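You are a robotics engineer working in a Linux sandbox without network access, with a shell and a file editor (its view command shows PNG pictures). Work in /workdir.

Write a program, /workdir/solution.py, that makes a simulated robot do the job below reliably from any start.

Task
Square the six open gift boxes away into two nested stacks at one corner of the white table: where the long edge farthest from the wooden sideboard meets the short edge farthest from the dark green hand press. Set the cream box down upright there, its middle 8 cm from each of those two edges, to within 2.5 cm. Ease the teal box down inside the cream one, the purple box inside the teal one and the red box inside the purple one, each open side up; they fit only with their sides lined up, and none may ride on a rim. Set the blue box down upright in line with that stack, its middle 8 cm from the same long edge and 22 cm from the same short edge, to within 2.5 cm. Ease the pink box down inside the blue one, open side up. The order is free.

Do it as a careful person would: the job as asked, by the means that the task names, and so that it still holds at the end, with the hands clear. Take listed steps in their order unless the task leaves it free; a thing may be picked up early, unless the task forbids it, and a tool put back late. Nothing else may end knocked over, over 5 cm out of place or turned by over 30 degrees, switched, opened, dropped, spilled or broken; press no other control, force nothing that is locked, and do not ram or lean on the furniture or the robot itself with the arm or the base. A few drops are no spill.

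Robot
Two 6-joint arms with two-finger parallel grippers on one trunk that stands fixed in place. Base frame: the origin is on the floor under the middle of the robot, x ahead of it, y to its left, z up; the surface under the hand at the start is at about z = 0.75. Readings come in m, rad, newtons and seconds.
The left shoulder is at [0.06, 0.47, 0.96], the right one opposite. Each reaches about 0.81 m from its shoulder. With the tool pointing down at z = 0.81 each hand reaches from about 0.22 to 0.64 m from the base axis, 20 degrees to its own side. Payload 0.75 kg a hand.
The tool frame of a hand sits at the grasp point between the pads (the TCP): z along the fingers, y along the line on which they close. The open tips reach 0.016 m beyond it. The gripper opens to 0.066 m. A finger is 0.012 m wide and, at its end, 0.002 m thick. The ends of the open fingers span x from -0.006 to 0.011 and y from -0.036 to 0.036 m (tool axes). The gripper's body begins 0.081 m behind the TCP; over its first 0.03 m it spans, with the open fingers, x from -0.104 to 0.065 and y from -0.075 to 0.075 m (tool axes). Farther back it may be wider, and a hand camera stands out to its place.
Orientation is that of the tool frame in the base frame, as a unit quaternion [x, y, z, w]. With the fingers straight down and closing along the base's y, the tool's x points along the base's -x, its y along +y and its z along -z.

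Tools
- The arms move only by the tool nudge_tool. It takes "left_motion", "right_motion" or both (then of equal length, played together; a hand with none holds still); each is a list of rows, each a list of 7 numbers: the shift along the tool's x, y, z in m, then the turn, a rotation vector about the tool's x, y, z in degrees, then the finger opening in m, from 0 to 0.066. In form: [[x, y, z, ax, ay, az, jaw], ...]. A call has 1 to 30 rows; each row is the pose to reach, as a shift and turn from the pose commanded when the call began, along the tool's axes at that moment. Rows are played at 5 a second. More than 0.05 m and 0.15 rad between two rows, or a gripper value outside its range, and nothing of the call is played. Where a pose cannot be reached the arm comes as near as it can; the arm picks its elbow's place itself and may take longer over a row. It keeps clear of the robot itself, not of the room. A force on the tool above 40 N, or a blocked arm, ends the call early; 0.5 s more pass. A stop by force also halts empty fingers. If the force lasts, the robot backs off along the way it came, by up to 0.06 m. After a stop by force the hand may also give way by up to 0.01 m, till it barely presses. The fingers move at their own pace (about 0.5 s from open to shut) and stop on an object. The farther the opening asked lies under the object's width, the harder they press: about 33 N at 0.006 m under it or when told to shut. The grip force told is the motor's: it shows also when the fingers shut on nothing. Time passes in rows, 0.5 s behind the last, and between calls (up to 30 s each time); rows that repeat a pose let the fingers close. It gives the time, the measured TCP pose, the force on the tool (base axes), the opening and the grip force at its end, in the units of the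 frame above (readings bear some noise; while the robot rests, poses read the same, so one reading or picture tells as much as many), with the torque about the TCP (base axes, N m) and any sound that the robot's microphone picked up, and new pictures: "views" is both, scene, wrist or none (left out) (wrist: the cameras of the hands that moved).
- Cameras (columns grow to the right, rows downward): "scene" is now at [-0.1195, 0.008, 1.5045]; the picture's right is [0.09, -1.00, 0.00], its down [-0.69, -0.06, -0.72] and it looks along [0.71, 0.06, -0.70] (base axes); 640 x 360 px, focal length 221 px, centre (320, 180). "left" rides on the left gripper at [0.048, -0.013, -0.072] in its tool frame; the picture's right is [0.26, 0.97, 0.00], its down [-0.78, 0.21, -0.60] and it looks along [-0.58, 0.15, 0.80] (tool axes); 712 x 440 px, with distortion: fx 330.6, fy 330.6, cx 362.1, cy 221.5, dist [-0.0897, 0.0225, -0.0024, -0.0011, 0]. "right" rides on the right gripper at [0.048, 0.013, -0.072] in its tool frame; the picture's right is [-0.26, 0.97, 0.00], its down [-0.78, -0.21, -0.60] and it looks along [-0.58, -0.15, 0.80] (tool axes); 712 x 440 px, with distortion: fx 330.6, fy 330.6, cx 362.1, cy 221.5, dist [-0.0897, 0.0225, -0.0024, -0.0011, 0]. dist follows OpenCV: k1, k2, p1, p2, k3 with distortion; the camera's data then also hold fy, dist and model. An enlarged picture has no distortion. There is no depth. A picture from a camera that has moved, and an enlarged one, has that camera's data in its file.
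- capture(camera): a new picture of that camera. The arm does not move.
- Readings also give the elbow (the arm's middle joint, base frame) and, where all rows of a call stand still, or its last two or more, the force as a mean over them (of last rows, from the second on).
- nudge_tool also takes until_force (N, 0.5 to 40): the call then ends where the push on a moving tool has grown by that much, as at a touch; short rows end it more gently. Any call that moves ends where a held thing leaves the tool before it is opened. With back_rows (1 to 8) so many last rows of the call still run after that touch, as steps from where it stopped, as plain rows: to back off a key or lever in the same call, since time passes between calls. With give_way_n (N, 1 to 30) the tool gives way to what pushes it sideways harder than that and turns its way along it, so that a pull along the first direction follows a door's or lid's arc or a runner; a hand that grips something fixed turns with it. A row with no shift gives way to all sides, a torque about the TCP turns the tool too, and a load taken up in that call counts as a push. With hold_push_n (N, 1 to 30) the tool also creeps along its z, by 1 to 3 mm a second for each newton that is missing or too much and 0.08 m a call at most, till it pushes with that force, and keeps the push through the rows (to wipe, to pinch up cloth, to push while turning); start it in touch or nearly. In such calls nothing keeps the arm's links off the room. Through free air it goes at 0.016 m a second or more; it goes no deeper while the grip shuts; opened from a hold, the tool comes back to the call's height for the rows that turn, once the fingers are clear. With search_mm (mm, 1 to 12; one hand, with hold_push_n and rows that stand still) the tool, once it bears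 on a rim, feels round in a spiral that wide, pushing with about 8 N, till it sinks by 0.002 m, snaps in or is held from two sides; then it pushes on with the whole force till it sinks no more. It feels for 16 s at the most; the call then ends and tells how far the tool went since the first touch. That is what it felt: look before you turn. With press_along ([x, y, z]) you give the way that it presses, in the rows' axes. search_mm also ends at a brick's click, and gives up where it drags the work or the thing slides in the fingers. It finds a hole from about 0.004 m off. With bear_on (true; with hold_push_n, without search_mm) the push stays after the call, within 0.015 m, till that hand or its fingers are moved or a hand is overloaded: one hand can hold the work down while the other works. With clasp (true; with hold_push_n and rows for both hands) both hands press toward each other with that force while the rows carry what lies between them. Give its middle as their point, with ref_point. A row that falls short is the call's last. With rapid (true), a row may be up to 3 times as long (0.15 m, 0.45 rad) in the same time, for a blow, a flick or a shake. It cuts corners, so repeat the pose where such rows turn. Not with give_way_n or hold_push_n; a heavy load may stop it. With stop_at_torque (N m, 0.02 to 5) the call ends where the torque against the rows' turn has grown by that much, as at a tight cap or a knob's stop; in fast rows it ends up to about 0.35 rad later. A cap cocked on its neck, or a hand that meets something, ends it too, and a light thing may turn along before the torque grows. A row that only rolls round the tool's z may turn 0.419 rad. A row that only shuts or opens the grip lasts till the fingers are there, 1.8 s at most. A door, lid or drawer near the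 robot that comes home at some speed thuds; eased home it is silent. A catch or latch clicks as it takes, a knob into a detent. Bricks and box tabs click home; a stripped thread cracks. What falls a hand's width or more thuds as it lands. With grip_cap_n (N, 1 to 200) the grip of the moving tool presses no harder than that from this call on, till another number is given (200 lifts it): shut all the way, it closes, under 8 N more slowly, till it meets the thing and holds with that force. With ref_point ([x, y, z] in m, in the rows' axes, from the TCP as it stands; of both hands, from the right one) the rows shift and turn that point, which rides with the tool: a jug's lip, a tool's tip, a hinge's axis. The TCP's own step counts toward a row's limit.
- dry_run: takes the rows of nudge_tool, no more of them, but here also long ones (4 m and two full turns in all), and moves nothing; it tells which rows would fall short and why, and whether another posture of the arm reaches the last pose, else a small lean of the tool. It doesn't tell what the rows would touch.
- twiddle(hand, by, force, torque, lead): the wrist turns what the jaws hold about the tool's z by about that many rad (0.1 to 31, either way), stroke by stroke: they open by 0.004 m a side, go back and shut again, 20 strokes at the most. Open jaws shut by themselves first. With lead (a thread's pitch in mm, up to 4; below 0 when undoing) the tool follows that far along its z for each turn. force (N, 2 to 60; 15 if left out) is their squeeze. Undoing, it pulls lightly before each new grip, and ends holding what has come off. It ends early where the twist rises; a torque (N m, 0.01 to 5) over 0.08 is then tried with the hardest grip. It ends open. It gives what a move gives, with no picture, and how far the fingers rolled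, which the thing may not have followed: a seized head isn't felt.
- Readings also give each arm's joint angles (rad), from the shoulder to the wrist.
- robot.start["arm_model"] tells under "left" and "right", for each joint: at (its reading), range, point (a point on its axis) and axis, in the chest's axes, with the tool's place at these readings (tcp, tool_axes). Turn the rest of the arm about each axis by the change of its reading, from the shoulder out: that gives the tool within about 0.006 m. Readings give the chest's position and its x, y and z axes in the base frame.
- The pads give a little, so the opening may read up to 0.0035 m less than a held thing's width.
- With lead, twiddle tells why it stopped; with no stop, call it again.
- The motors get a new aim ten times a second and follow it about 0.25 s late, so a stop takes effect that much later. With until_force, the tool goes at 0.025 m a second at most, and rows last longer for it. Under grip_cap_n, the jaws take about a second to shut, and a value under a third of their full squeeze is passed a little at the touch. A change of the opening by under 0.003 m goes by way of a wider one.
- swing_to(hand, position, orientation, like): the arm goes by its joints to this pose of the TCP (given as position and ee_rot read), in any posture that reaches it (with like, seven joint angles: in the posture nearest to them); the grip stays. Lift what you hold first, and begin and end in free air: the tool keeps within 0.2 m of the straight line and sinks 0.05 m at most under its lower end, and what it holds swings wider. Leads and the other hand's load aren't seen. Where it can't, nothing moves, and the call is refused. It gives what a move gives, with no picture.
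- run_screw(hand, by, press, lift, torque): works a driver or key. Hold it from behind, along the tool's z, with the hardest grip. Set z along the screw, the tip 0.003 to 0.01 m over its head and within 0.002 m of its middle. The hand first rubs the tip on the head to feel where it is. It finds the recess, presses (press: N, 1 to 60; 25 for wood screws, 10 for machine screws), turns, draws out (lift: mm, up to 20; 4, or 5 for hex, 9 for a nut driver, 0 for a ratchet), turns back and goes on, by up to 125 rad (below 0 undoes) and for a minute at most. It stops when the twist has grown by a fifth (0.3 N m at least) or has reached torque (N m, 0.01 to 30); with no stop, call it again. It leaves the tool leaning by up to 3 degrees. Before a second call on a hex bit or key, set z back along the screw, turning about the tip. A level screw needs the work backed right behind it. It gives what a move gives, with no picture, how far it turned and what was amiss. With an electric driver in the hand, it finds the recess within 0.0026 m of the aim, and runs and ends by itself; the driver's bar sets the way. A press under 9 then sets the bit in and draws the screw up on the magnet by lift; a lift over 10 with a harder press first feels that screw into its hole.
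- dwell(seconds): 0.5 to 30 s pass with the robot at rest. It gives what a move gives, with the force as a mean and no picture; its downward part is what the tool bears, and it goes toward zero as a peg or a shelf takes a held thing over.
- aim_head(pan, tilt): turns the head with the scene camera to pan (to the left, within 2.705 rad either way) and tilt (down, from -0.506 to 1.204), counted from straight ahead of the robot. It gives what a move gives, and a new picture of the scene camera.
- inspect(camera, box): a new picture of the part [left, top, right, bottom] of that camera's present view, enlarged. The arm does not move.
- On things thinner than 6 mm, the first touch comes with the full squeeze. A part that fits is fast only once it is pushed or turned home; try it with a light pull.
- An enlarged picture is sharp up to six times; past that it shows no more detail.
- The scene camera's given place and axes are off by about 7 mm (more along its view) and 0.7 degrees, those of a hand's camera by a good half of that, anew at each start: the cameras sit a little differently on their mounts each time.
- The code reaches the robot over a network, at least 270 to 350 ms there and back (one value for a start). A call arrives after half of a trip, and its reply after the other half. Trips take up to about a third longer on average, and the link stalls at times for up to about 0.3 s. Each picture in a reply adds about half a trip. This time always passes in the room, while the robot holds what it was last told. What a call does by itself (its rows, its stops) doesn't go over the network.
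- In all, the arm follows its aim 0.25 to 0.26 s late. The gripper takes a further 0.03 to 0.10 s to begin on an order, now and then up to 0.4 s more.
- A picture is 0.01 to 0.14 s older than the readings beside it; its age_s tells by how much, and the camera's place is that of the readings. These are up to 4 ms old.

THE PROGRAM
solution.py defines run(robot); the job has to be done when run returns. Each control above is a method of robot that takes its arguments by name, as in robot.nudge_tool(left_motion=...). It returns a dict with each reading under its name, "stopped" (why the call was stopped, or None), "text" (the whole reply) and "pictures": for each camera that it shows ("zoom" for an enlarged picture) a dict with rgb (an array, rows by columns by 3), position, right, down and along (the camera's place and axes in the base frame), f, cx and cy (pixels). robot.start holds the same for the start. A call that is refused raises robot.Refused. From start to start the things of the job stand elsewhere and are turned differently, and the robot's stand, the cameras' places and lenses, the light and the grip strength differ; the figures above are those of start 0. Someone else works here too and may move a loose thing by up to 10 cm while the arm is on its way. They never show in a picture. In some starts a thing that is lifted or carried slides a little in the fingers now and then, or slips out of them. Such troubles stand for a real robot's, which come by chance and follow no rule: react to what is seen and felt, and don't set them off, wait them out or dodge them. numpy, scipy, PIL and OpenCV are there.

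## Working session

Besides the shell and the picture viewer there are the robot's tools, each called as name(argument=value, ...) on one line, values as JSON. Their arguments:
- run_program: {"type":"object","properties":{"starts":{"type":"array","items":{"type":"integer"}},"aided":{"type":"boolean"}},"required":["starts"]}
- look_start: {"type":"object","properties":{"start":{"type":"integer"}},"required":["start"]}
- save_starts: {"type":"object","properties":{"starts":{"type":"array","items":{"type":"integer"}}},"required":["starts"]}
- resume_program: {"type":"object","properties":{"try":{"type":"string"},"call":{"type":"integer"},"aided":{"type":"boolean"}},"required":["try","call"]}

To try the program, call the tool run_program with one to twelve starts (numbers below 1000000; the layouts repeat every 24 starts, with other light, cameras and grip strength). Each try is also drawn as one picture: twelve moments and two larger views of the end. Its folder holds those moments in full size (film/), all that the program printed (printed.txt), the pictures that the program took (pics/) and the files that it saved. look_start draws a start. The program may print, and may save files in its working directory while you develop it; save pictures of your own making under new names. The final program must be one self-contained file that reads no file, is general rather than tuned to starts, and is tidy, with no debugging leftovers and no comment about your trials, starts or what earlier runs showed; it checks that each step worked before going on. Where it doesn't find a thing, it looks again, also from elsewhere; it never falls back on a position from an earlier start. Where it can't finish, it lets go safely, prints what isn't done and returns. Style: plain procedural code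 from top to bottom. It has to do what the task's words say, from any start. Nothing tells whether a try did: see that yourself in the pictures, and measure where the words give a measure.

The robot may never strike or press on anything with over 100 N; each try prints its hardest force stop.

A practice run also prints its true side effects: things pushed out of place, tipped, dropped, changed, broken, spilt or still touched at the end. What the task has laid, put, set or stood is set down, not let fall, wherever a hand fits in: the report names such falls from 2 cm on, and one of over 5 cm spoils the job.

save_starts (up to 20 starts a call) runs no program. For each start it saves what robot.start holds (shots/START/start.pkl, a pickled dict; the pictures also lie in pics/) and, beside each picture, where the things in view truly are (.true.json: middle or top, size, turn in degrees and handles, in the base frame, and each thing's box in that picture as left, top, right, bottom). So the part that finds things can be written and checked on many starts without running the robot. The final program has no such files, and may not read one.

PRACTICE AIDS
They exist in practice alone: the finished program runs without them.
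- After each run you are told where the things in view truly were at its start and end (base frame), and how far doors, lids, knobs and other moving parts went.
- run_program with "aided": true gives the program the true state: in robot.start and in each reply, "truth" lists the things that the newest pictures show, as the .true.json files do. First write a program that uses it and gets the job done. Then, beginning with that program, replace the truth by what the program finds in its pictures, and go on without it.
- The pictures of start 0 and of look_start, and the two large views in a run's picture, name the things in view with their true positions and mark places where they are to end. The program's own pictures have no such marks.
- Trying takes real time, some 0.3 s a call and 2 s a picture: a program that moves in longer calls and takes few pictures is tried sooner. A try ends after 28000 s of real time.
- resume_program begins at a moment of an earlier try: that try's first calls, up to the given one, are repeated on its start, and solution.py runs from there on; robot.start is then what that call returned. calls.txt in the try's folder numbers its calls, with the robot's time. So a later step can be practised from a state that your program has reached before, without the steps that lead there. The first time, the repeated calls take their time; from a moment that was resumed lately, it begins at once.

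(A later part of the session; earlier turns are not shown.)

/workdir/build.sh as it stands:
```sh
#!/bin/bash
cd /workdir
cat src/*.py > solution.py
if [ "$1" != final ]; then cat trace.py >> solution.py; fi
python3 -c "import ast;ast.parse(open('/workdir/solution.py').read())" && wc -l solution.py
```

```bash
cd /workdir && cat src/e_plan.py src/f_look.py
```

```text
# ---------------------------------------------------------------- choosing grips

PINCH_DEPTH, SPREAD_DEPTH = 0.014, 0.021
FINGER_POINTS = np.array([[0.0025 + sx * (0.006 + 0.25 * up), sy * (0.012 + 0.5 * up), 0.016 - up]
                          for up in (0, 0.01, 0.02, 0.035, 0.05) for sx in (-1, 1) for sy in (-1, 1)])
BODY_POINTS = np.array([[x, y, -0.081] for x in (-0.104, -0.06, 0, 0.065) for y in (-0.075, -0.035, 0, 0.035, 0.075)]
                       + [[0.06, y, -0.066] for y in (-0.02, 0.02)])


def contents(state, name):
    """The boxes that lie inside this one, from the outermost in."""
    inner = [n for n, host in state["inside"].items() if host == name]
    return inner + contents(state, inner[0]) if inner else []


def gap_between(a, a_at, b, b_at):
    """The gap between the footprints of two boxes; below zero they overlap."""
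    gaps = []
    for one, one_at, two, two_at in ((a, a_at, b, b_at), (b, b_at, a, a_at)):
        corners = apply(np.linalg.inv(one_at) @ two_at, BOXES[two][0] * (SIDES + np.roll(SIDES, 1, 0)))
        gaps.append((corners @ SIDES.T).min(0).max() - BOXES[one][0])
    return max(gaps)


def standing_out(name, host):
    """How far the rim of a box stands above that of the box it is nested in."""
    return FLOOR + BOXES[name][1] - BOXES[host][1]


def held_from_inside(name, host):
    """A box that sinks below its host's rim leaves no room for a finger outside it."""
    return host is not None and standing_out(name, host) < 0


def wall_of(state, name):
    """The thickness of a box's wall together with those of the boxes in it."""
    return BOXES[name][0] - BOXES[([name] + contents(state, name))[-1]][0] + WALL


def grips_on(state, hand, name, host):
    """All ways to hold a box on its way into this host: tool poses in the box's frame, and a cost for each."""
    half, height, _ = BOXES[name]
    spread = held_from_inside(name, host)
    depth = min(PINCH_DEPTH, standing_out(name, host) + 0.003) if host else PINCH_DEPTH
    tools, costs = [], []
    for k, out in enumerate(SIDES):
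        for flip in (1,) if spread else (1, -1):
            closing = flip * SENSE[hand] * out
            square = np.column_stack([np.cross(closing, -UP), closing, -UP])
            for lean in np.radians(np.arange(-28, 29, 4) if spread else np.arange(-48, 49, 8)):
                rotation, slant = square @ turn(1, lean), abs(np.tan(lean))
                sunk = SPREAD_DEPTH - 0.009 * slant if spread else depth / np.cos(lean) - 0.004 * slant
                for along in (0,) if spread else (0, 0.3, -0.3):
                    # The fingers cross the rim at this point.
                    entry = (not spread) * (half - wall_of(state, name) / 2) * out + along * half * SIDES[(k + 1) % 4]
                    tools.append(pose(entry + height * UP + rotation @ ((0, 0, sunk) - TIP_MIDDLE), rotation))
                    costs.append((lean / (0.28 if spread else 0.35)) ** 2 + 3 * abs(along) + 0.8 * (flip < 0))
    return np.array(tools), np.array(costs)


def stance_costs(hand, tools, obstacles):
    """A cost for standing with the tool in each of these poses, infinite where it cannot; and the joints."""
    q = joints_for(hand, tools)
    lifted = tools.copy()
    lifted[:, 2, 3] += 0.07
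    stretch = np.maximum(stretch_of(q), stretch_of(joints_for(hand, lifted)))
    cost = (np.maximum(stretch - 0.53, 0) / 0.025) ** 2 + (np.maximum(np.abs(q[:, 5]) - 2.4, 0) / 0.3) ** 2
    cost[(stretch > 0.597) | (stretch < 0.22) | (q[:, 4] < 0.35) | (np.abs(q[:, 5]) > 2.85) | (q[:, 1] > 1.18)] = np.inf
    points = np.vstack([FINGER_POINTS, BODY_POINTS]) @ np.swapaxes(tools[:, :3, :3], 1, 2) + tools[:, None, :3, 3]
    lowest = points[:, len(FINGER_POINTS):, 2].min(1) - TABLE_Z
    cost += np.where(lowest < 0.035, np.inf, (np.maximum(0.085 - lowest, 0) / 0.02) ** 2)
    for name, at in obstacles.items():
        local = apply(np.linalg.inv(at), points)
        room = np.maximum(np.abs(local[..., :2]).max(-1) - BOXES[name][0], local[..., 2] - BOXES[name][1]).min(1)
        cost += np.where(room < -0.004, np.inf, (np.maximum(0.012 - room, 0) / 0.005) ** 2)
    return cost, q


def plan_carry(state, name, start, goal, host=None):
    """The best way to take a box from one pose to another: (cost, hand, grip, goal turned by quarters)."""
    load = [name] + contents(state, name)
    others = {n: at for n, at in state["boxes"].items() if n not in load}
    stack = [n for n in others if n == host or host in contents(state, n)]
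    best = (np.inf, None, None, None)
    for hand in SENSE:
        grips, costs = grips_on(state, hand, name, host)
        at_start, q_start = stance_costs(hand, start @ grips, others)
        costs = costs * (2 if host else 1) + at_start
        grips, q_start, costs = (part[costs < best[0]] for part in (grips, q_start, costs))
        for quarter in range(4 if len(grips) else 0):
            end = goal @ pose(rotation=turn(2, quarter * np.pi / 2))
            at_end, q_end = stance_costs(hand, end @ grips, {n: others[n] for n in others if n not in stack})
            twist = abs(yaw_of(end @ np.linalg.inv(start)))
            total = costs + at_end + 0.4 * twist ** 2
            total[(np.abs(q_end - q_start)[:, 5] > 2.9) | (twist > 2.5)] = np.inf
            if total.min() < best[0]:
                best = (total.min(), hand, grips[total.argmin()], end)
    return best


def place_of(state, name):
    """Where the task wants one of the two outer boxes."""
    from_long, from_short = PLACES[name]
    return state["corner"] @ pose((from_long, -from_short, 0))


def goal_of(state, name):
    return raised(state["boxes"][HOSTS[name]], FLOOR) if name in HOSTS else place_of(state, name)


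def free_spots(state, name, reserved):
    """Poses on the bare front part of the table where this box can stand for a while."""
    load = [name] + contents(state, name)
    taken = [(n, at) for n, at in state["boxes"].items() if n not in load] + [(n, place_of(state, n)) for n in reserved]
    spots = [state["corner"] @ pose((x, -y, 0))
             for x in np.arange(0.07, 0.26, 0.03) for y in np.arange(0.07, 0.62, 0.03)]
    return [spot for spot in spots if all(gap_between(name, spot, n, at) > 0.025 for n, at in taken)]


def plan_by_way_of_spot(state, name, reserved):
    """The best first leg to a free spot from which the box can go on to its goal, with the cost of both legs."""
    start, goal, best = state["boxes"][name], goal_of(state, name), (np.inf, None, None, None)
    onward = [(plan_carry(state, name, spot, goal, HOSTS.get(name))[0], spot) for spot in free_spots(state, name, reserved)]
    for later, spot in sorted(onward, key=lambda leg: leg[0]):
        if later < best[0]:
            cost, *first = plan_carry(state, name, start, spot)
            best = min(best, (cost + later, *first), key=lambda plan: plan[0])
    return best


# ---------------------------------------------------------------- looking

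WORKPLACE = np.array([0.44, 0.03, 0.77])
HAND_PLAY = np.array([0.012, 0.012, 0.012, 0.1, 0.1, 0.1])
SLIGHT = np.array([0.001, 0.001, 0.001, 0.003, 0.003, 0.003])
BETWEEN_PADS = np.array([0.004, 0.001, 0.004, 0.015, 0.08, 0.004])
ROLLS = np.radians([0, -3, 3, -6, 6])


def look_at(state, camera, centre, half_width):
    """An enlarged view about a point, from the head's camera or from that of a parked hand."""
    eye = state["eyes"][camera]
    size = np.array(eye["image"].shape[1::-1])
    depth = (centre - eye["camera"][:3, 3]) @ eye["camera"][:3, 2]
    reach = size / 2 * np.clip(2 * eye["f"] * half_width / depth / size[0], 1 / 6, 1)
    middle = np.clip(project(eye, centre), reach, size - reach)
    box = np.round(np.r_[middle - reach, middle + reach]).astype(int).tolist()
    picture = state["robot"].inspect(camera=camera, box=box)["pictures"]["zoom"]
    eye["reported"] = camera_of(picture)
    return make_view(picture, displaced(eye["reported"], eye["offset"]))


def note_eye(state, camera, view):
    """Keep a camera's fitted pose as a correction to the one that the robot reports."""
    eye = state["eyes"][camera]
    eye.update(camera=view["camera"], offset=difference(eye["reported"], view["camera"]))


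def calibrate_mount(state, hand, picture):
    """Learn where a hand's camera truly sits from the pixels at which it sees the wide open fingertips."""
    arm = state[hand]
    view = make_view(picture, arm["given mount"])
    for side in (-1, 1):
        pixel = find_fingertip(view, side)
        if pixel is not None:
            arm["tips"].setdefault(side, []).append(pixel)
    if arm["tips"]:
        tips = np.array([TIP_CORNER + (0, side * WIDE_OPEN / 2, 0) for side in arm["tips"]])
        pixels = np.array([np.median(found, axis=0) for found in arm["tips"].values()])
        shift = least_squares(lambda s: np.r_[(project(view, tips - s) - pixels).ravel(), s / 0.008],
                              np.zeros(3), x_scale=0.001).x
        arm["mount"] = pose(shift) @ arm["given mount"]


def put(state, name, at):
    """Note a new pose for a box, and for all that it holds."""
    change = at @ np.linalg.inv(state["boxes"][name])
    for n in [name] + contents(state, name):
        state["boxes"][n] = change @ state["boxes"][n]


def clearly_seen(views, name, boxes):
    """Whether every view that shows enough of a box agrees with its pose."""
    shares = [share for share, count in (agreement(view, name, boxes) for view in views) if count >= 15]
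    return bool(shares) and min(shares) > 0.45 and np.mean(shares) > 0.6


def side_view(state, hand):
    """A view of all the boxes from a parked hand, its camera's pose fitted to those that are known."""
    boxes = state["boxes"]
    view = look_at(state, hand, WORKPLACE + (-0.02, 0.05, 0), 0.3)
    if not state[hand]["aimed"]:
        aim_camera(view, list(boxes), boxes, 90, ROLLS)
        refine([view], boxes, {}, [HAND_PLAY], (10, 10) + COARSE, fixed=list(boxes))
    return view


def forget(state, name):
    for n in [name] + contents(state, name):
        del state["boxes"][n]
        state["inside"].pop(n, None)


def survey(state):
    """Park both hands and find where the boxes stand."""
    boxes = state["boxes"]
    for hand in SENSE:
        park(state, hand)
    scene = look_at(state, "scene", WORKPLACE, 0.45)
    refine([scene], boxes, {name: ON_TABLE / 4 for name in boxes}, [STILL], COARSE[2:])
    for name in [n for n in boxes if n not in state["inside"] and agreement(scene, n, boxes)[0] < 0.4]:
        forget(state, name)
    for name in ("red", "pink", "purple", "teal", "blue", "cream"):
        if name not in boxes:
            at = find_box(scene, name, boxes)
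            if at is not None:
                boxes[name] = at
    scene_play = np.array([0, 0, 0.01, 0.015, 0.015, 0]) * (state["corner"] is None)
    refine([scene], boxes, {name: ON_TABLE / 4 for name in boxes}, [scene_play], COARSE[2:])
    views = [scene] + [side_view(state, hand) for hand in SENSE]
    views += [look_at(state, "scene", boxes[name][:3, 3] + 0.04 * UP, 0.15)
              for name in state["inside"] if not contents(state, name)]
    refine(views, boxes, {name: ON_TABLE / 4 for name in boxes},
           [scene_play, HAND_PLAY, HAND_PLAY] + [STILL] * (len(views) - 3), COARSE[2:] + FINE)
    for camera, view in zip(("scene", *SENSE), views):
        note_eye(state, camera, view)
    for hand in SENSE:
        note_tool(state, hand, state["eyes"][hand]["camera"] @ np.linalg.inv(state[hand]["mount"]))
        state[hand]["aimed"] = True
    if state["corner"] is None:
        state["corner"] = find_corner(scene)
    return views


def sight(state, hand, picture, name, span):
    """Find the true pose of a hand from its camera's picture of the box below it."""
    boxes, mount = state["boxes"], state[hand]["mount"]
    expected = true_tool(state, hand) @ mount
    view = make_view(picture, expected)
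    aim_camera(view, list(boxes), boxes, span, ROLLS if span > 50 else (0,))
    refine([view], boxes, {name: ON_TABLE / 20}, [HAND_PLAY], (10, 10) + COARSE, fixed=[n for n in boxes if n != name])
    share, count = agreement(view, name, boxes)
    if share < 0.5 or count < 25 or np.linalg.norm(difference(expected, view["camera"])[:3]) > 0.03:
        raise Setback(f"the {name} box is not where it was")
    note_tool(state, hand, view["camera"] @ np.linalg.inv(mount))
    return view


def holds(state, hand):
    """Whether a box keeps the fingers from the opening that they were given."""
    return state[hand]["grip"] is not None and abs(state["readings"][hand + "_width"] - state[hand]["jaw"]) > 0.0008


def check_grip(state, hand, picture, name):
    """Make sure that the box is in the hand, and note how it has slid between the pads."""
    arm = state[hand]
    if not holds(state, hand):
        raise Setback(f"the {name} box is not between the fingers")
    view, fits = make_view(picture, arm["mount"]), []
    for slide, swivel in [(slide, swivel) for swivel in (0, 0.15, -0.15) for slide in (0, 0.005, 0.01)]:
        slid = pose(TIP_MIDDLE + (0, 0, slide), turn(1, swivel)) @ pose(-TIP_MIDDLE)
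        load = {name: slid @ np.linalg.inv(arm["grip"])}
        refine([view], load, {name: BETWEEN_PADS}, [STILL], (10, 10) + COARSE if fits else COARSE)
        fits.append((agreement(view, name, load)[0] + (0 if fits else 0.05), np.linalg.inv(load[name])))
        if fits[0][0] > 0.7:
            break
    share, grip = max(fits, key=lambda fit: fit[0])
    if share > 0.45:
        arm["grip"] = grip
    put(state, name, true_tool(state, hand) @ np.linalg.inv(arm["grip"]))


def centre_on(views, boxes, name, span):
    """Coarsely shift a box, in place, to where two views show its outline."""
    middle = boxes[name][:3, 3] + BOXES[name][1] / 2 * UP
    slopes = [(project(view, middle + 0.001 * np.eye(3)) - project(view, middle)).T / 0.001 for view in views]
    shifts = [best_shift(view, [name], boxes, span)[0] for view in views]
    step = np.linalg.lstsq(np.vstack(slopes), np.concatenate(shifts), rcond=None)[0]
    boxes[name] = displaced(boxes[name], np.r_[step, 0, 0, 0])


def watch_load(state, hand, name, host):
    """Find the held box, and the one it is to enter, from the head and from the idle hand."""
    boxes, grip = state["boxes"], state[hand]["grip"]
    if not holds(state, hand):
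        raise Setback(f"the {name} box is not between the fingers")
    put(state, name, true_tool(state, hand) @ np.linalg.inv(grip))
    views = [look_at(state, camera, boxes[name][:3, 3], 0.15) for camera in ("scene", OTHER[hand])]
    below = [n for n in boxes if n == host or host in contents(state, n)]
    rest = [n for n in boxes if n not in below + [name] + contents(state, name)]
    for coarse in (False, True):
        seen = dict(boxes)
        if coarse:
            centre_on(views, seen, name, 54)
        refine(views, seen, {name: IN_HAND / (1 if coarse else 5), **{n: ON_TABLE / 8 for n in below}},
               [STILL, SLIGHT], (10, 10) * coarse + COARSE, fixed=rest)
        if all(clearly_seen(views, n, seen) for n in [name] + [host] * bool(host)):
            boxes.update({n: seen[n] for n in below})
            put(state, name, seen[name])
            note_tool(state, hand, seen[name] @ grip)
            note_eye(state, OTHER[hand], views[1])
            return views
    raise Setback(f"the {name} box or the one below it is not seen where it should be")
```

```bash
cd /workdir && cat src/g_carry.py src/h_run.py trace.py
```

```text
# ---------------------------------------------------------------- moving one box

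SINKING = 0.008


def bottom_corners(name, at):
    return apply(at, BOXES[name][0] * (SIDES + np.roll(SIDES, 1, 0)))


def levelled(at, z):
    return upright(*at[:2, 3], yaw_of(at), z)


def take(state, hand, name, grip, spread):
    """Pinch a wall of the box, or spread the fingers inside it, guided by the hand's camera."""
    boxes = state["boxes"]
    jaw = 0.036 if spread else 0.015 + 2 * wall_of(state, name)
    top = max((np.linalg.inv(boxes[name]) @ boxes[n])[2, 3] + BOXES[n][1] for n in [name] + contents(state, name))
    sunk = (apply(grip, TIP_MIDDLE)[2] - top) / grip[2, 2]
    picture = travel(state, hand, boxes[name] @ grip @ pose((0, 0, -sunk - 0.08)), jaw=WIDE_OPEN, look=True)
    calibrate_mount(state, hand, picture)
    sight(state, hand, picture, name, 90)
    for back, tolerance in ((sunk + 0.035, 0.02), (sunk + 0.011, 0.004), (0, 0.003)):
        stance = grip @ pose((0, 0, -back))
        for _ in range(3):
            picture = move(state, hand, [boxes[name] @ stance], speed=0.06, jaw=jaw, look=True)
            sight(state, hand, picture, name, 45)
            miss = difference(stance, np.linalg.inv(boxes[name]) @ true_tool(state, hand))
            if max(np.linalg.norm(miss[:2]), 2 * abs(miss[2]), 0.08 * np.linalg.norm(miss[3:])) < tolerance:
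                break
    # The fingers centre the box along their line of closing; across that line it stays as it was seen.
    state[hand]["grip"] = pose(miss[:3] - (miss[:3] @ grip[:3, 1]) * grip[:3, 1]) @ grip
    check_grip(state, hand, set_jaw(state, hand, WIDE_OPEN if spread else 0.0, look=True), name)


def carrying_height(state, name, start, goal):
    """The level at which the underside of the box clears all that lies on its straight way."""
    load = [name] + contents(state, name)
    route = [displaced(start, t * difference(start, goal)) for t in np.linspace(0.15, 1, 18)]
    tops = [at[2, 3] + BOXES[n][1] for n, at in state["boxes"].items()
            if n not in load and any(gap_between(name, step, n, at) < 0.02 for step in route)]
    return max(tops + [TABLE_Z + 0.005]) + 0.028


def carry(state, hand, name, goal):
    """Lift the box and take it, level, to above its goal."""
    start = state["boxes"][name]
    level = carrying_height(state, name, start, goal)
    for at, speed in ((start, 0.06), (goal, 0.12)):
        picture = move(state, hand, [levelled(at, level) @ state[hand]["grip"]], speed=speed, look=True)
        check_grip(state, hand, picture, name)


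def steer(state, hand, name, host, goal):
    """Move the held box toward a pose given in its host's frame; returns where its lower corners miss that pose."""
    boxes = state["boxes"]
    move(state, hand, [boxes.get(host, np.eye(4)) @ goal @ state[hand]["grip"]], speed=0.04)
    watch_load(state, hand, name, host)
    frame = np.linalg.inv(boxes.get(host, np.eye(4)))
    return bottom_corners(name, frame @ boxes[name]) - bottom_corners(name, goal)


def let_go(state, hand, play):
    """Give the fingers this much play and draw them out of the box."""
    arm, width = state[hand], state["readings"][hand + "_width"]
    arm["grip"] = None
    set_jaw(state, hand, width + play if arm["jaw"] == 0 else width - 0.016)
    move(state, hand, [raised(true_tool(state, hand), 0.04)], speed=0.05)


def set_down(state, hand, name, goal):
    """Lower the held box onto the table and let go."""
    watch_load(state, hand, name, None)
    for _ in range(3):
        if np.abs(steer(state, hand, name, None, raised(goal, 0.008))).max() < 0.004:
            break
    for depth in (0.001, 0.002, 0.003):
        if steer(state, hand, name, None, raised(goal, -depth))[:, 2].mean() - depth < 0.0015:
            break
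    put(state, name, levelled(state["boxes"][name], TABLE_Z))
    let_go(state, hand, 0.014)


def ease_in(state, hand, name, host, goal):
    """Line the held box up over its host, lower it as far as the fingers can go, and let go."""
    boxes = state["boxes"]
    goal = np.linalg.inv(boxes[host]) @ goal
    rim = BOXES[host][1] - FLOOR
    watch_load(state, hand, name, host)
    steer(state, hand, name, host, raised(goal, rim + 0.012))
    for _ in range(4):
        for _ in range(5):
            miss = steer(state, hand, name, host, raised(goal, rim + 0.004))
            if np.abs(miss[:, :2]).max() < 0.0012 and np.ptp(miss[:, 2]) < 0.002:
                break
        if steer(state, hand, name, host, raised(goal, rim - 0.004))[:, 2].max() < 0.003:
            break
    else:
        raise Setback(f"the {name} box does not go into the {host} one")
    # Spread fingers widen upward, and meet the host's rim when the box has sunk some way below it.
    rest = max(-standing_out(name, host) - SINKING, 0) - 0.001
    steer(state, hand, name, host, raised(goal, (rim + rest) / 2))
    steer(state, hand, name, host, raised(goal, rest))
    put(state, name, levelled(boxes[name], boxes[host][2, 3] + FLOOR))
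    state["inside"][name] = host
    let_go(state, hand, 0.005)


def put_back(state, hand, name, origin):
    """Return a held box to where it was taken from, by the arm's readings alone."""
    now = true_tool(state, hand) @ np.linalg.inv(state[hand]["grip"])
    level = max(carrying_height(state, name, now, origin), now[2, 3])
    move(state, hand, [at @ state[hand]["grip"] for at in (levelled(now, level), levelled(origin, level))], speed=0.08)
    move(state, hand, [origin @ state[hand]["grip"]], speed=0.04, touching=True)
    put(state, name, origin)
    let_go(state, hand, 0.014)


def shift_box(state, name, plan, host=None):
    """Take a box to the goal of its plan: into the host if there is one, else onto the table."""
    _, hand, grip, goal = plan
    if hand is None:
        raise Setback(f"no hand can take the {name} box")
    origin = state["boxes"][name]
    try:
        take(state, hand, name, grip, held_from_inside(name, host))
        carry(state, hand, name, goal)
        if host:
            ease_in(state, hand, name, host, goal)
        else:
            set_down(state, hand, name, goal)
    except Setback:
        if holds(state, hand):
            put_back(state, hand, name, origin)
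        state[hand]["grip"] = None
        raise


# ---------------------------------------------------------------- the job

def begin(robot):
    state = {"robot": robot, "readings": {}, "boxes": {}, "inside": {}, "eyes": {}, "corner": None}
    keep(state, robot.start)
    for hand in SENSE:
        picture = robot.start["pictures"][hand]
        tool = pose(robot.start[hand + "_position"], Rotation.from_quat(robot.start[hand + "_ee_rot"]).as_matrix())
        mount = np.linalg.inv(tool) @ camera_of(picture)
        state[hand] = {"aim": None, "jaw": WIDE_OPEN, "learned": np.zeros((2, 6)), "parked": False, "aimed": False,
                       "error": np.zeros(6), "grip": None, "tips": {}, "given mount": mount, "mount": mount}
        calibrate_mount(state, hand, picture)
        park(state, hand)
    pictures = dict(robot.aim_head(pan=0.05, tilt=0.88)["pictures"])
    for hand in SENSE:
        pictures[hand] = robot.capture(camera=hand)["pictures"][hand]
        calibrate_mount(state, hand, pictures[hand])
    for camera, picture in pictures.items():
        state["eyes"][camera] = {**make_view(picture, camera_of(picture)), "offset": np.zeros(6)}
    return state


def in_place(state, name):
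    if name not in state["boxes"]:
        return False
    if name in HOSTS:
        return state["inside"].get(name) == HOSTS[name]
    return np.linalg.norm(difference(place_of(state, name), state["boxes"][name])[:3]) < 0.012


def advance(state, name):
    """Make one move toward getting this box into its place."""
    boxes, goal = state["boxes"], goal_of(state, name)
    reserved = [n for n in PLACES if not in_place(state, n)]
    if name in PLACES:
        for other in boxes:
            if other != name and other not in state["inside"] and gap_between(name, goal, other, boxes[other]) < 0.01:
                return shift_box(state, other, plan_by_way_of_spot(state, other, reserved))
    direct = plan_carry(state, name, boxes[name], goal, HOSTS.get(name))
    if direct[0] > 5:
        relay = plan_by_way_of_spot(state, name, reserved)
        if relay[0] + 4 < direct[0]:
            return shift_box(state, name, relay)
    return shift_box(state, name, direct, HOSTS.get(name))


def run(robot):
    state = begin(robot)
    setbacks = 0
    while setbacks < 6:
        try:
            survey(state)
            left = [name for name in BOXES if not in_place(state, name)]
            if not left:
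                return
            if len(state["boxes"]) < 6:
                print("missing")
                return
            advance(state, left[0])
        except Setback as setback:
            setbacks += 1
            print("SETBACK", setback)


# ======== development only
import pickle as _pickle, traceback as _tb, time as _time
np.set_printoptions(precision=1, suppress=True, linewidth=200)
_LOG=[];_TRUTH={};_S={}
_U=np.array([1e3,1e3,1e3,57.3,57.3,57.3])
class _Rec:
    def __init__(s,r):
        s.r=r;s.start=r.start;s.Refused=r.Refused;_LOG.append(('start',{},r.start))
    def __getattr__(s,k):
        def f(**kw):
            try: o=getattr(s.r,k)(**kw)
            except s.r.Refused as e:
                _LOG.append((k,kw,str(e)));print('REFUSED',k,e);raise
            _LOG.append((k,kw,o))
            if o.get('stopped'): print('   STOP',len(_LOG)-1,o['stopped'])
            return o
        return f
def _truth(state,name):
    for k,kw,o in _LOG[::-1][:2]:
        if isinstance(o,dict) and isinstance(o.get('truth'),list):
            key={'cream':'large','teal':'wide','purple':'tall','blue':'medium'}.get(name,'small')+' gift box'
            c=[t for t in o['truth'] if t['name']==key]
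            if c: return min(c,key=lambda t:np.linalg.norm(np.array(t['centre'])-state['boxes'][name][:3,3]))
def _wrap(name,after=None,before=None):
    f=globals()[name]
    def g(*a,**k):
        if before: before(*a,**k)
        o=f(*a,**k)
        if after: after(o,*a,**k)
        return o
    globals()[name]=g
def _n(): return '#%d'%(len(_LOG)-1)
def _ag(views,n,boxes): return '/'.join('%.2f:%d'%agreement(v,n,boxes) for v in views)
def _survey(o,state):
    B=state['boxes']
    print(_n(),'survey t=%.0f'%state['readings']['time'],'corner',None if state['corner'] is None else state['corner'][:2,3]*1e3,state['inside'],'errL',state['left']['error']*_U,'errR',state['right']['error']*_U)
    for n in B: print('     ',n,B[n][:3,3]*1e3,'%.1f'%np.degrees(square_angle(yaw_of(B[n]))),'tilt %.1f'%np.degrees(tilt_of(B[n])),_ag(o,n,B))
def _sight(o,state,hand,picture,name,span):
    t=np.linalg.inv(state['boxes'][name])@true_tool(state,hand)
    print(_n(),'  sight',name,_ag([o],name,state['boxes']),'err',state[hand]['error']*_U,'miss',difference(state['boxes'][name]@_S['grip'],true_tool(state,hand))*_U)
def _grip0(state,hand,picture,name): _S['g0']=state[hand]['grip']
def _grip(o,state,hand,picture,name):
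    o=state[hand]['grip'];grip=_S['g0']
    v=make_view(picture,true_tool(state,hand)@state[hand]['mount']);tip=apply(o,TIP_MIDDLE)
    print(_n(),'  grip',name,_ag([v],name,{name:state['boxes'][name]}),'w %.1f'%(state['readings'][hand+'_width']*1e3),'change',difference(grip,o)*_U,'depth %.1f wall %.1f'%((BOXES[name][1]-tip[2])*1e3,(np.abs(tip[:2]).max()-BOXES[name][0])*1e3))
def _watch(o,state,hand,name,host):
    B=state['boxes'];s=''
    if host:
        r=np.linalg.inv(B[host])@B[name];d=B[name][:3,3]-B[host][:3,3]
        s='rel xy %s over rim %s yaw %.1f'%(d[:2]*1e3,(bottom_corners(name,r)[:,2]-BOXES[host][1])*1e3,np.degrees(square_angle(yaw_of(r))))+' host '+_ag(o,host,B)+str(B[host][:2,3]*1e3)
        a,b=_truth(state,name),_truth(state,host)
        if a and b: s+=' TRUE %s z %.0f yaw %.0f tilt %s'%((np.array(a['centre'])-b['centre'])[:2]*1e3,(a['foot_top_z'][0]-b['foot_top_z'][1])*1e3,(a['yaw']-b['yaw']+45)%90-45,a['tilt'])
    else:
        s='at %s z %s yaw %.1f'%(B[name][:2,3]*1e3,(bottom_corners(name,B[name])[:,2]-TABLE_Z)*1e3,np.degrees(square_angle(yaw_of(B[name]))))
        a=_truth(state,name)
        if a: s+=' TRUE %s %s tilt %s'%(a['centre'],a['foot_top_z'],a['tilt'])
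    print(_n(),'  watch',name,_ag(o,name,B),s,'err',state[hand]['error']*_U)
def _shift(state,name,plan,host=None):
    _S['grip']=plan[2]
    if plan[1]: print(_n(),'SHIFT',name,'->',host or plan[3][:2,3]*1e3,plan[1],'cost %.1f lean %.0f'%(plan[0],np.degrees(np.arccos(-plan[2][2,2]))),'q',joints_for(plan[1],state['boxes'][name]@plan[2]),joints_for(plan[1],plan[3]@plan[2]),'mount',(state[plan[1]]['mount']-state[plan[1]]['given mount'])[:3,3]*1e3,{k:len(v) for k,v in state[plan[1]]['tips'].items()})
def _follow(o,state,hand,path,**k):
    if _S.get('joints',0): print(_n(),'      joints miss',(joints_now(state,hand)-path[-1])*1e3,'tool',difference(tool_pose(hand,path[-1]),tool_pose(hand,joints_now(state,hand)))[:3]*1e3,'F',np.array(state['readings'][hand+'_force']))
_wrap('survey',_survey);_wrap('sight',_sight);_wrap('check_grip',_grip,_grip0);_wrap('watch_load',_watch);_wrap('shift_box',None,_shift);_wrap('follow',_follow)
_run=run
def run(robot):
    t0=_time.process_time()
    try: _run(_Rec(robot))
    except Exception: print(_tb.format_exc())
    finally:
        if type(robot).__name__!='Fake':
            _pickle.dump([(k,kw,o if isinstance(o,str) else {**o,'pictures':{c:{**p,'rgb':None} for c,p in o.get('pictures',{}).items()}}) for k,kw,o in _LOG],open('log.pkl','wb'))
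        print(' '*3000+'\ncalls',len(_LOG),'pics',sum(len(o.get('pictures',{})) for k,kw,o in _LOG if isinstance(o,dict)),'cpu %.0f'%(_time.process_time()-t0))
```

```bash
cd /workdir && ./build.sh && cat replay.py dev.py mont.py && ls runs
```

```text
1190 solution.py
"""replay.py RUN : run the present sources against the logged replies of a run (same order of calls needed)."""
import pickle,sys,glob,cv2,numpy as np
def load(run):
    L=pickle.load(open(f'/workdir/runs/{run}/log.pkl','rb'))
    F={}
    for f in sorted(glob.glob(f'/workdir/runs/{run}/pics/*.png'),key=lambda f:int(f.split('/')[-1].split('_')[0])): F.setdefault(f.split('_')[-1][:-4],[]).append(f)
    for k,kw,o in L:
        if isinstance(o,dict):
            for c,p in o['pictures'].items(): p['rgb']=cv2.imread(F[c].pop(0))[...,::-1].copy()
    return L
class End(BaseException): pass
class Fake:
    replay=1
    class Refused(Exception): pass
    def __init__(s,L,last=None): s.L=L;s.i=0;s.start=L[0][2];s.last=last or len(L)-1
    def __getattr__(s,k):
        def f(**kw):
            s.i+=1
            if s.i>s.last or s.L[s.i][0]!=k: raise End(f'replay ends at {s.i}: {k}')
            o=s.L[s.i][2]
            if isinstance(o,str): raise s.Refused(o)
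            return o
        return f
def pics(run,calls,cols=2,out='/workdir/v/a.png',scale=1):
    import dev
    L=load(run);ims=[]
    for c in calls:
        for p in L[c][2].get('pictures',{}).values():
            im=cv2.resize(p['rgb'][...,::-1].copy(),None,fx=scale,fy=scale,interpolation=cv2.INTER_AREA);cv2.putText(im,str(c),(5,18),0,0.6,(0,255,255),2);ims.append(im)
    dev.tile(ims,cols,out)
if __name__=='__main__':
    pics(sys.argv[1],[int(a) for a in sys.argv[4:]],int(sys.argv[2]),scale=float(sys.argv[3]))
import pickle,glob,sys,time,numpy as np,cv2
np.set_printoptions(precision=2,suppress=True,linewidth=190)
for _f in sorted(glob.glob('/workdir/src/*.py')): exec(compile(open(_f).read(),_f,'exec'))
def tnames(truth):
    out={};sm=[]
    for t in truth:
        n={'large':'cream','wide':'teal','tall':'purple','medium':'blue'}.get(t['name'].split()[0]) if 'gift' in t['name'] else None
        if n: out[n]=t
        elif t['name']=='small gift box': sm.append(t)
    sm.sort(key=lambda t:t['centre'][0])
    if len(sm)==2: out['red'],out['pink']=sm
    return {n:upright(t['centre'][0],t['centre'][1],np.radians(t['yaw'])) for n,t in out.items()}
def draw(view,boxes,scale=1,names=None):
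    im=np.clip(view['image']*190,0,255).astype(np.uint8)[...,::-1].copy()
    im[view['free']<0.5,0]=90
    im=cv2.resize(im,None,fx=scale,fy=scale,interpolation=cv2.INTER_CUBIC)
    for n in (names or boxes):
        P,off,o,w=measure_edges(view,n,boxes[n],boxes,2.0)
        for p,ww in zip(project(view,P),w):
            cv2.circle(im,tuple(np.round(((p+0.5)*scale-0.5)*16).astype(int)),20,(0,255,0) if ww>0.12 else (0,0,255),-1,cv2.LINE_AA,4)
    return im
def tile(ims,cols,out):
    h=max(i.shape[0] for i in ims);w=max(i.shape[1] for i in ims);M=np.zeros((h*((len(ims)+cols-1)//cols),w*cols,3),np.uint8)
    for k,i in enumerate(ims):M[k//cols*h:k//cols*h+i.shape[0],k%cols*w:k%cols*w+i.shape[1]]=i
    cv2.imwrite(out,M)
import sys
from PIL import Image
def mont(files,out,cols,scale=1.0):
    ims=[Image.open(f).convert('RGB') for f in files]
    w=max(i.width for i in ims);h=max(i.height for i in ims)
    w=int(w*scale);h=int(h*scale)
    rows=(len(ims)+cols-1)//cols
    M=Image.new('RGB',(w*cols,h*rows))
    for k,i in enumerate(ims):
        M.paste(i.resize((int(i.width*scale),int(i.height*scale)),Image.LANCZOS),((k%cols)*w,(k//cols)*h))
    M.save(out)
if __name__=='__main__':
    mont(sys.argv[4:],sys.argv[1],int(sys.argv[2]),float(sys.argv[3]))
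002_start1
004_start0
005_start0
006_start1
006_start2
006_start3
006_start4
006_start5
006_start6
006_start7
006_start8
007_start0
008_start0
009_start0
009_start1
009_start2
009_start3
010_start3
011_start3
```

run_program(starts=[2,3,9,10], aided=true)

```text
start 2: the program ran to its end; ended at 536 s after 289 calls; force stops 0; side effects: none; picture: runs/012_start2/film.png
truly, at the start (base frame, m): large gift box middle [0.381, 0.084, 0.771], turned 99.0 degrees; table front strip top [0.46, -0.65, 0.75], turned -90.0 degrees; wide gift box middle [0.54, 0.254, 0.773], turned 0.0 degrees; spare box top [0.381, 0.084, 0.754], turned 99.0 degrees; tall gift box middle [0.555, 0.09, 0.778], turned -102.0 degrees; stock box top [0.54, 0.254, 0.754], turned 0.0 degrees; small gift box middle [0.382, -0.131, 0.768], turned 124.0 degrees; stock box top [0.555, 0.09, 0.754], turned -102.0 degrees; medium gift box middle [0.663, 0.261, 0.773], turned 80.0 degrees; small gift box middle [0.568, -0.113, 0.768], turned -66.0 degrees; stock box top [0.663, 0.261, 0.754], turned 80.0 degrees
truly, at the end (base frame, m): large gift box middle [0.41, 0.244, 0.771], turned 91.0 degrees; table front strip top [0.46, -0.65, 0.75], turned -90.0 degrees; wide gift box middle [0.411, 0.246, 0.777], turned 1.0 degrees; tall gift box middle [0.412, 0.246, 0.786], turned -89.0 degrees; stock box top [0.411, 0.246, 0.758], turned 1.0 degrees; small gift box middle [0.413, 0.248, 0.78], turned 91.0 degrees; stock box top [0.412, 0.246, 0.762], turned -89.0 degrees; medium gift box middle [0.41, 0.107, 0.773], turned 90.0 degrees; small gift box middle [0.412, 0.107, 0.772], turned -90.0 degrees; stock box top [0.41, 0.107, 0.754], turned 90.0 degrees; stray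 pony bead middle [0.635, -0.25, 0.752], turned -90.0 degrees
truly, parts that move: uv lamp start key slides from 0 (shut) to 2 (open) mm: -0 at the start, -0 to -0 on the way, -0 at the end; uv lamp tray slides from 0 (shut) to 95 (open) mm: 0 at the start, 0 to 0 on the way, 0 at the end
                                                                                                                                                                                                                                                                                                                                                                                                                                                                                                                                                                                                                                                                                                                                                                                                                                                                                                                                                                                                                                                                                                                                                                                                                                                                                                                                                                                                                                                                                                                                                                                                                                                                                                                                                                                                                                                                                                                                                                                                                                                                                                                                                                                           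                                                                                                                                                                                                                                                                                                                                                                              
calls 290 pics 202 cpu 55

start 3: the program ran to its end; ended at 476 s after 259 calls; force stops 0; side effects: none; picture: runs/012_start3/film.png
truly, at the start (base frame, m): large gift box middle [0.371, -0.006, 0.771], turned -120.0 degrees; table front strip top [0.41, -0.75, 0.75], turned -90.0 degrees; wide gift box middle [0.5, 0.15, 0.773], turned -90.0 degrees; spare box top [0.371, -0.006, 0.754], turned -120.0 degrees; tall gift box middle [0.51, 0.01, 0.778], turned -90.0 degrees; stock box top [0.5, 0.15, 0.754], turned -90.0 degrees; small gift box middle [0.388, -0.17, 0.768], turned 76.0 degrees; stock box top [0.51, 0.01, 0.754], turned -90.0 degrees; medium gift box middle [0.627, 0.072, 0.773], turned -159.0 degrees; small gift box middle [0.511, -0.128, 0.768], turned -161.0 degrees; stock box top [0.627, 0.072, 0.754], turned -159.0 degrees; resin pendant middle [0.613, -0.126, 0.752], turned -110.0 degrees; resin pendant middle [0.613, -0.196, 0.752], turned -60.0 degrees; resin pendant middle [0.623, -0.161, 0.752], turned -85.0 degrees; metal bangle middle [0.625, -0.29, 0.753], turned -90.0 degrees
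truly, at the end (base frame, m): large gift box middle [0.357, 0.148, 0.771], turned -89.0 degrees; table front strip top [0.41, -0.75, 0.75], turned -90.0 degrees; wide gift box middle [0.359, 0.148, 0.777], turned -89.0 degrees; spare box top [0.357, 0.148, 0.754], turned -89.0 degrees; tall gift box middle [0.36, 0.148, 0.786], turned -89.0 degrees; stock box top [0.359, 0.148, 0.758], turned -89.0 degrees; small gift box middle [0.36, 0.148, 0.78], turned 91.0 degrees; stock box top [0.36, 0.148, 0.762], turned -89.0 degrees; medium gift box middle [0.362, 0.006, 0.773], turned -180.0 degrees; small gift box middle [0.362, 0.006, 0.772], turned 180.0 degrees; stock box top [0.362, 0.006, 0.754], turned -180.0 degrees; stray pony bead middle [0.585, -0.35, 0.752], turned -90.0 degrees; metal bangle middle [0.625, -0.29, 0.753], turned -90.0 degrees; resin pendant middle [0.613, -0.196, 0.752], turned -60.0 degrees; resin pendant middle [0.623, -0.161, 0.752], turned -85.0 degrees; ring dish middle [0.635, -0.425, 0.762], turned -90.0 degrees
truly, parts that move: uv lamp tray slides from 0 (shut) to 95 (open) mm: 0 at the start, 0 to 0 on the way, 0 at the end; uv lamp start key slides from 0 (shut) to 2 (open) mm: -0 at the start, -0 to -0 on the way, -0 at the end
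                                                                                                                                                                                                                                                                                                                                                                                                                                                                                                                                                                                                                                                                                                                                                                                                                                                                                                                                                                                                                                                                                                                                                                                                                                                                                                                                                                                                                                                                                                                                                                                                                                                                                                                                                                                                                                                                                                                                                                                                                                                                                                                                                                                                                                                                                                                                                                                                                                                                                                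                                                                         
calls 260 pics 183 cpu 54

start 9: the program ran to its end; ended at 276 s after 138 calls; force stops 0; side effects: none; picture: runs/012_start9/film.png
truly, at the start (base frame, m): large gift box middle [0.347, 0.127, 0.771], turned -9.0 degrees; table front strip top [0.41, -0.65, 0.75], turned -90.0 degrees; wide gift box middle [0.498, 0.255, 0.773], turned -180.0 degrees; spare box top [0.347, 0.127, 0.754], turned -9.0 degrees; tall gift box middle [0.531, 0.087, 0.778], turned 168.0 degrees; stock box top [0.498, 0.255, 0.754], turned -180.0 degrees; small gift box middle [0.331, -0.083, 0.768], turned -155.0 degrees; stock box top [0.531, 0.087, 0.754], turned 168.0 degrees; medium gift box middle [0.656, 0.272, 0.773], turned 48.0 degrees; small gift box middle [0.469, -0.059, 0.768], turned -109.0 degrees; stock box top [0.656, 0.272, 0.754], turned 48.0 degrees; resin pendant middle [0.613, -0.026, 0.752], turned -110.0 degrees; resin pendant middle [0.613, -0.095, 0.752], turned -60.0 degrees; resin pendant middle [0.623, -0.061, 0.752], turned -85.0 degrees; metal bangle middle [0.625, -0.19, 0.753], turned -90.0 degrees; uv lamp start key middle [0.73, 0.07, 0.829], slid to -0.0 (shut 0.0, open 0.002)
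truly, at the end (base frame, m): large gift box middle [0.358, 0.253, 0.771], turned 0.0 degrees; table front strip top [0.41, -0.65, 0.75], turned -90.0 degrees; wide gift box middle [0.36, 0.251, 0.777], turned -180.0 degrees; spare box top [0.358, 0.253, 0.754], turned 0.0 degrees; tall gift box middle [0.362, 0.249, 0.786], turned -180.0 degrees; stock box top [0.36, 0.251, 0.758], turned -180.0 degrees; small gift box middle [0.331, -0.083, 0.768], turned -155.0 degrees; stock box top [0.362, 0.249, 0.762], turned -180.0 degrees; medium gift box middle [0.656, 0.272, 0.773], turned 48.0 degrees; small gift box middle [0.469, -0.059, 0.768], turned -109.0 degrees; stock box top [0.656, 0.272, 0.754], turned 48.0 degrees; resin pendant middle [0.613, -0.026, 0.752], turned -110.0 degrees; resin pendant middle [0.613, -0.095, 0.752], turned -60.0 degrees; resin pendant middle [0.623, -0.061, 0.752], turned -85.0 degrees; stray pony bead middle [0.585, -0.25, 0.752], turned -90.0 degrees; metal bangle middle [0.625, -0.19, 0.753], turned -90.0 degrees
truly, parts that move: uv lamp start key slides from 0 (shut) to 2 (open) mm: -0 at the start, -0 to -0 on the way, -0 at the end; uv lamp tray slides from 0 (shut) to 95 (open) mm: 0 at the start, 0 to 0 on the way, 0 at the end
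                                                                                                                                                                                                                                                                                                                                                                                                                                                                                                                                                                                                                                                                                                                                                                                                                                                                                                                                                                                                                                                                                                                                                                                                                                                                                                                                                                                                                                                                                                                                                                                                                                                                                                                                                                                                                                                                                                                                                                                                                                                                                                                                                                                                                                                                                                                                                                                                                                                                                                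                                                                          
calls 139 pics 97 cpu 31

start 10: the program ran to its end; ended at 484 s after 257 calls; force stops 0; side effects: none; picture: runs/012_start10/film.png
truly, at the start (base frame, m): large gift box middle [0.362, 0.004, 0.771], turned -3.0 degrees; table front strip top [0.41, -0.65, 0.75], turned -90.0 degrees; wide gift box middle [0.5, 0.25, 0.773], turned -90.0 degrees; spare box top [0.362, 0.004, 0.754], turned -3.0 degrees; tall gift box middle [0.5, 0.096, 0.778], turned 142.0 degrees; stock box top [0.5, 0.25, 0.754], turned -90.0 degrees; small gift box middle [0.362, -0.163, 0.768], turned 152.0 degrees; stock box top [0.5, 0.096, 0.754], turned 142.0 degrees; medium gift box middle [0.612, 0.27, 0.773], turned 175.0 degrees; small gift box middle [0.478, -0.105, 0.768], turned 98.0 degrees; stock box top [0.612, 0.27, 0.754], turned 175.0 degrees; resin pendant middle [0.613, -0.096, 0.752], turned -60.0 degrees; resin pendant middle [0.613, -0.026, 0.752], turned -110.0 degrees; resin pendant middle [0.623, -0.061, 0.752], turned -85.0 degrees; metal bangle middle [0.625, -0.19, 0.753], turned -90.0 degrees; uv lamp tray middle [0.738, 0.11, 0.768], slid to 0.0 (shut 0.0, open 0.095)
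truly, at the end (base frame, m): large gift box middle [0.353, 0.25, 0.771], turned 1.0 degrees; table front strip top [0.41, -0.65, 0.75], turned -90.0 degrees; wide gift box middle [0.355, 0.249, 0.777], turned -89.0 degrees; spare box top [0.353, 0.25, 0.754], turned 1.0 degrees; tall gift box middle [0.356, 0.249, 0.786], turned -179.0 degrees; stock box top [0.355, 0.249, 0.758], turned -89.0 degrees; small gift box middle [0.357, 0.248, 0.78], turned -179.0 degrees; stock box top [0.356, 0.249, 0.762], turned -179.0 degrees; medium gift box middle [0.36, 0.106, 0.773], turned 180.0 degrees; small gift box middle [0.36, 0.105, 0.772], turned 90.0 degrees; stock box top [0.36, 0.106, 0.754], turned 180.0 degrees; stray pony bead middle [0.585, -0.25, 0.752], turned -90.0 degrees; white triangle scoop middle [0.6, -0.477, 0.77], turned 116.0 degrees; finger ring middle [0.633, -0.31, 0.76], turned -90.0 degrees; finger ring middle [0.634, -0.341, 0.76], turned -50.0 degrees; ring dish middle [0.635, -0.325, 0.762], turned -90.0 degrees
truly, parts that move: uv lamp tray slides from 0 (shut) to 95 (open) mm: 0 at the start, 0 to 0 on the way, 0 at the end; uv lamp start key slides from 0 (shut) to 2 (open) mm: -0 at the start, -0 to -0 on the way, -0 at the end
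                                                                                                                                                                                                                                                                                                                                                                                                                                                                                                                                                                                                                                                                                                                                                                                                                                                                                                                                                                                                                                                                                                                                                                                                                                                                                                                                                                                                                                                                                                                                                                                                                                                                                                                                                                                                                                                                                                                                                                                                                                                                                                                                                                                                                                                                                                                                                                                                                                                                                                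                                                                         
calls 258 pics 180 cpu 51
```

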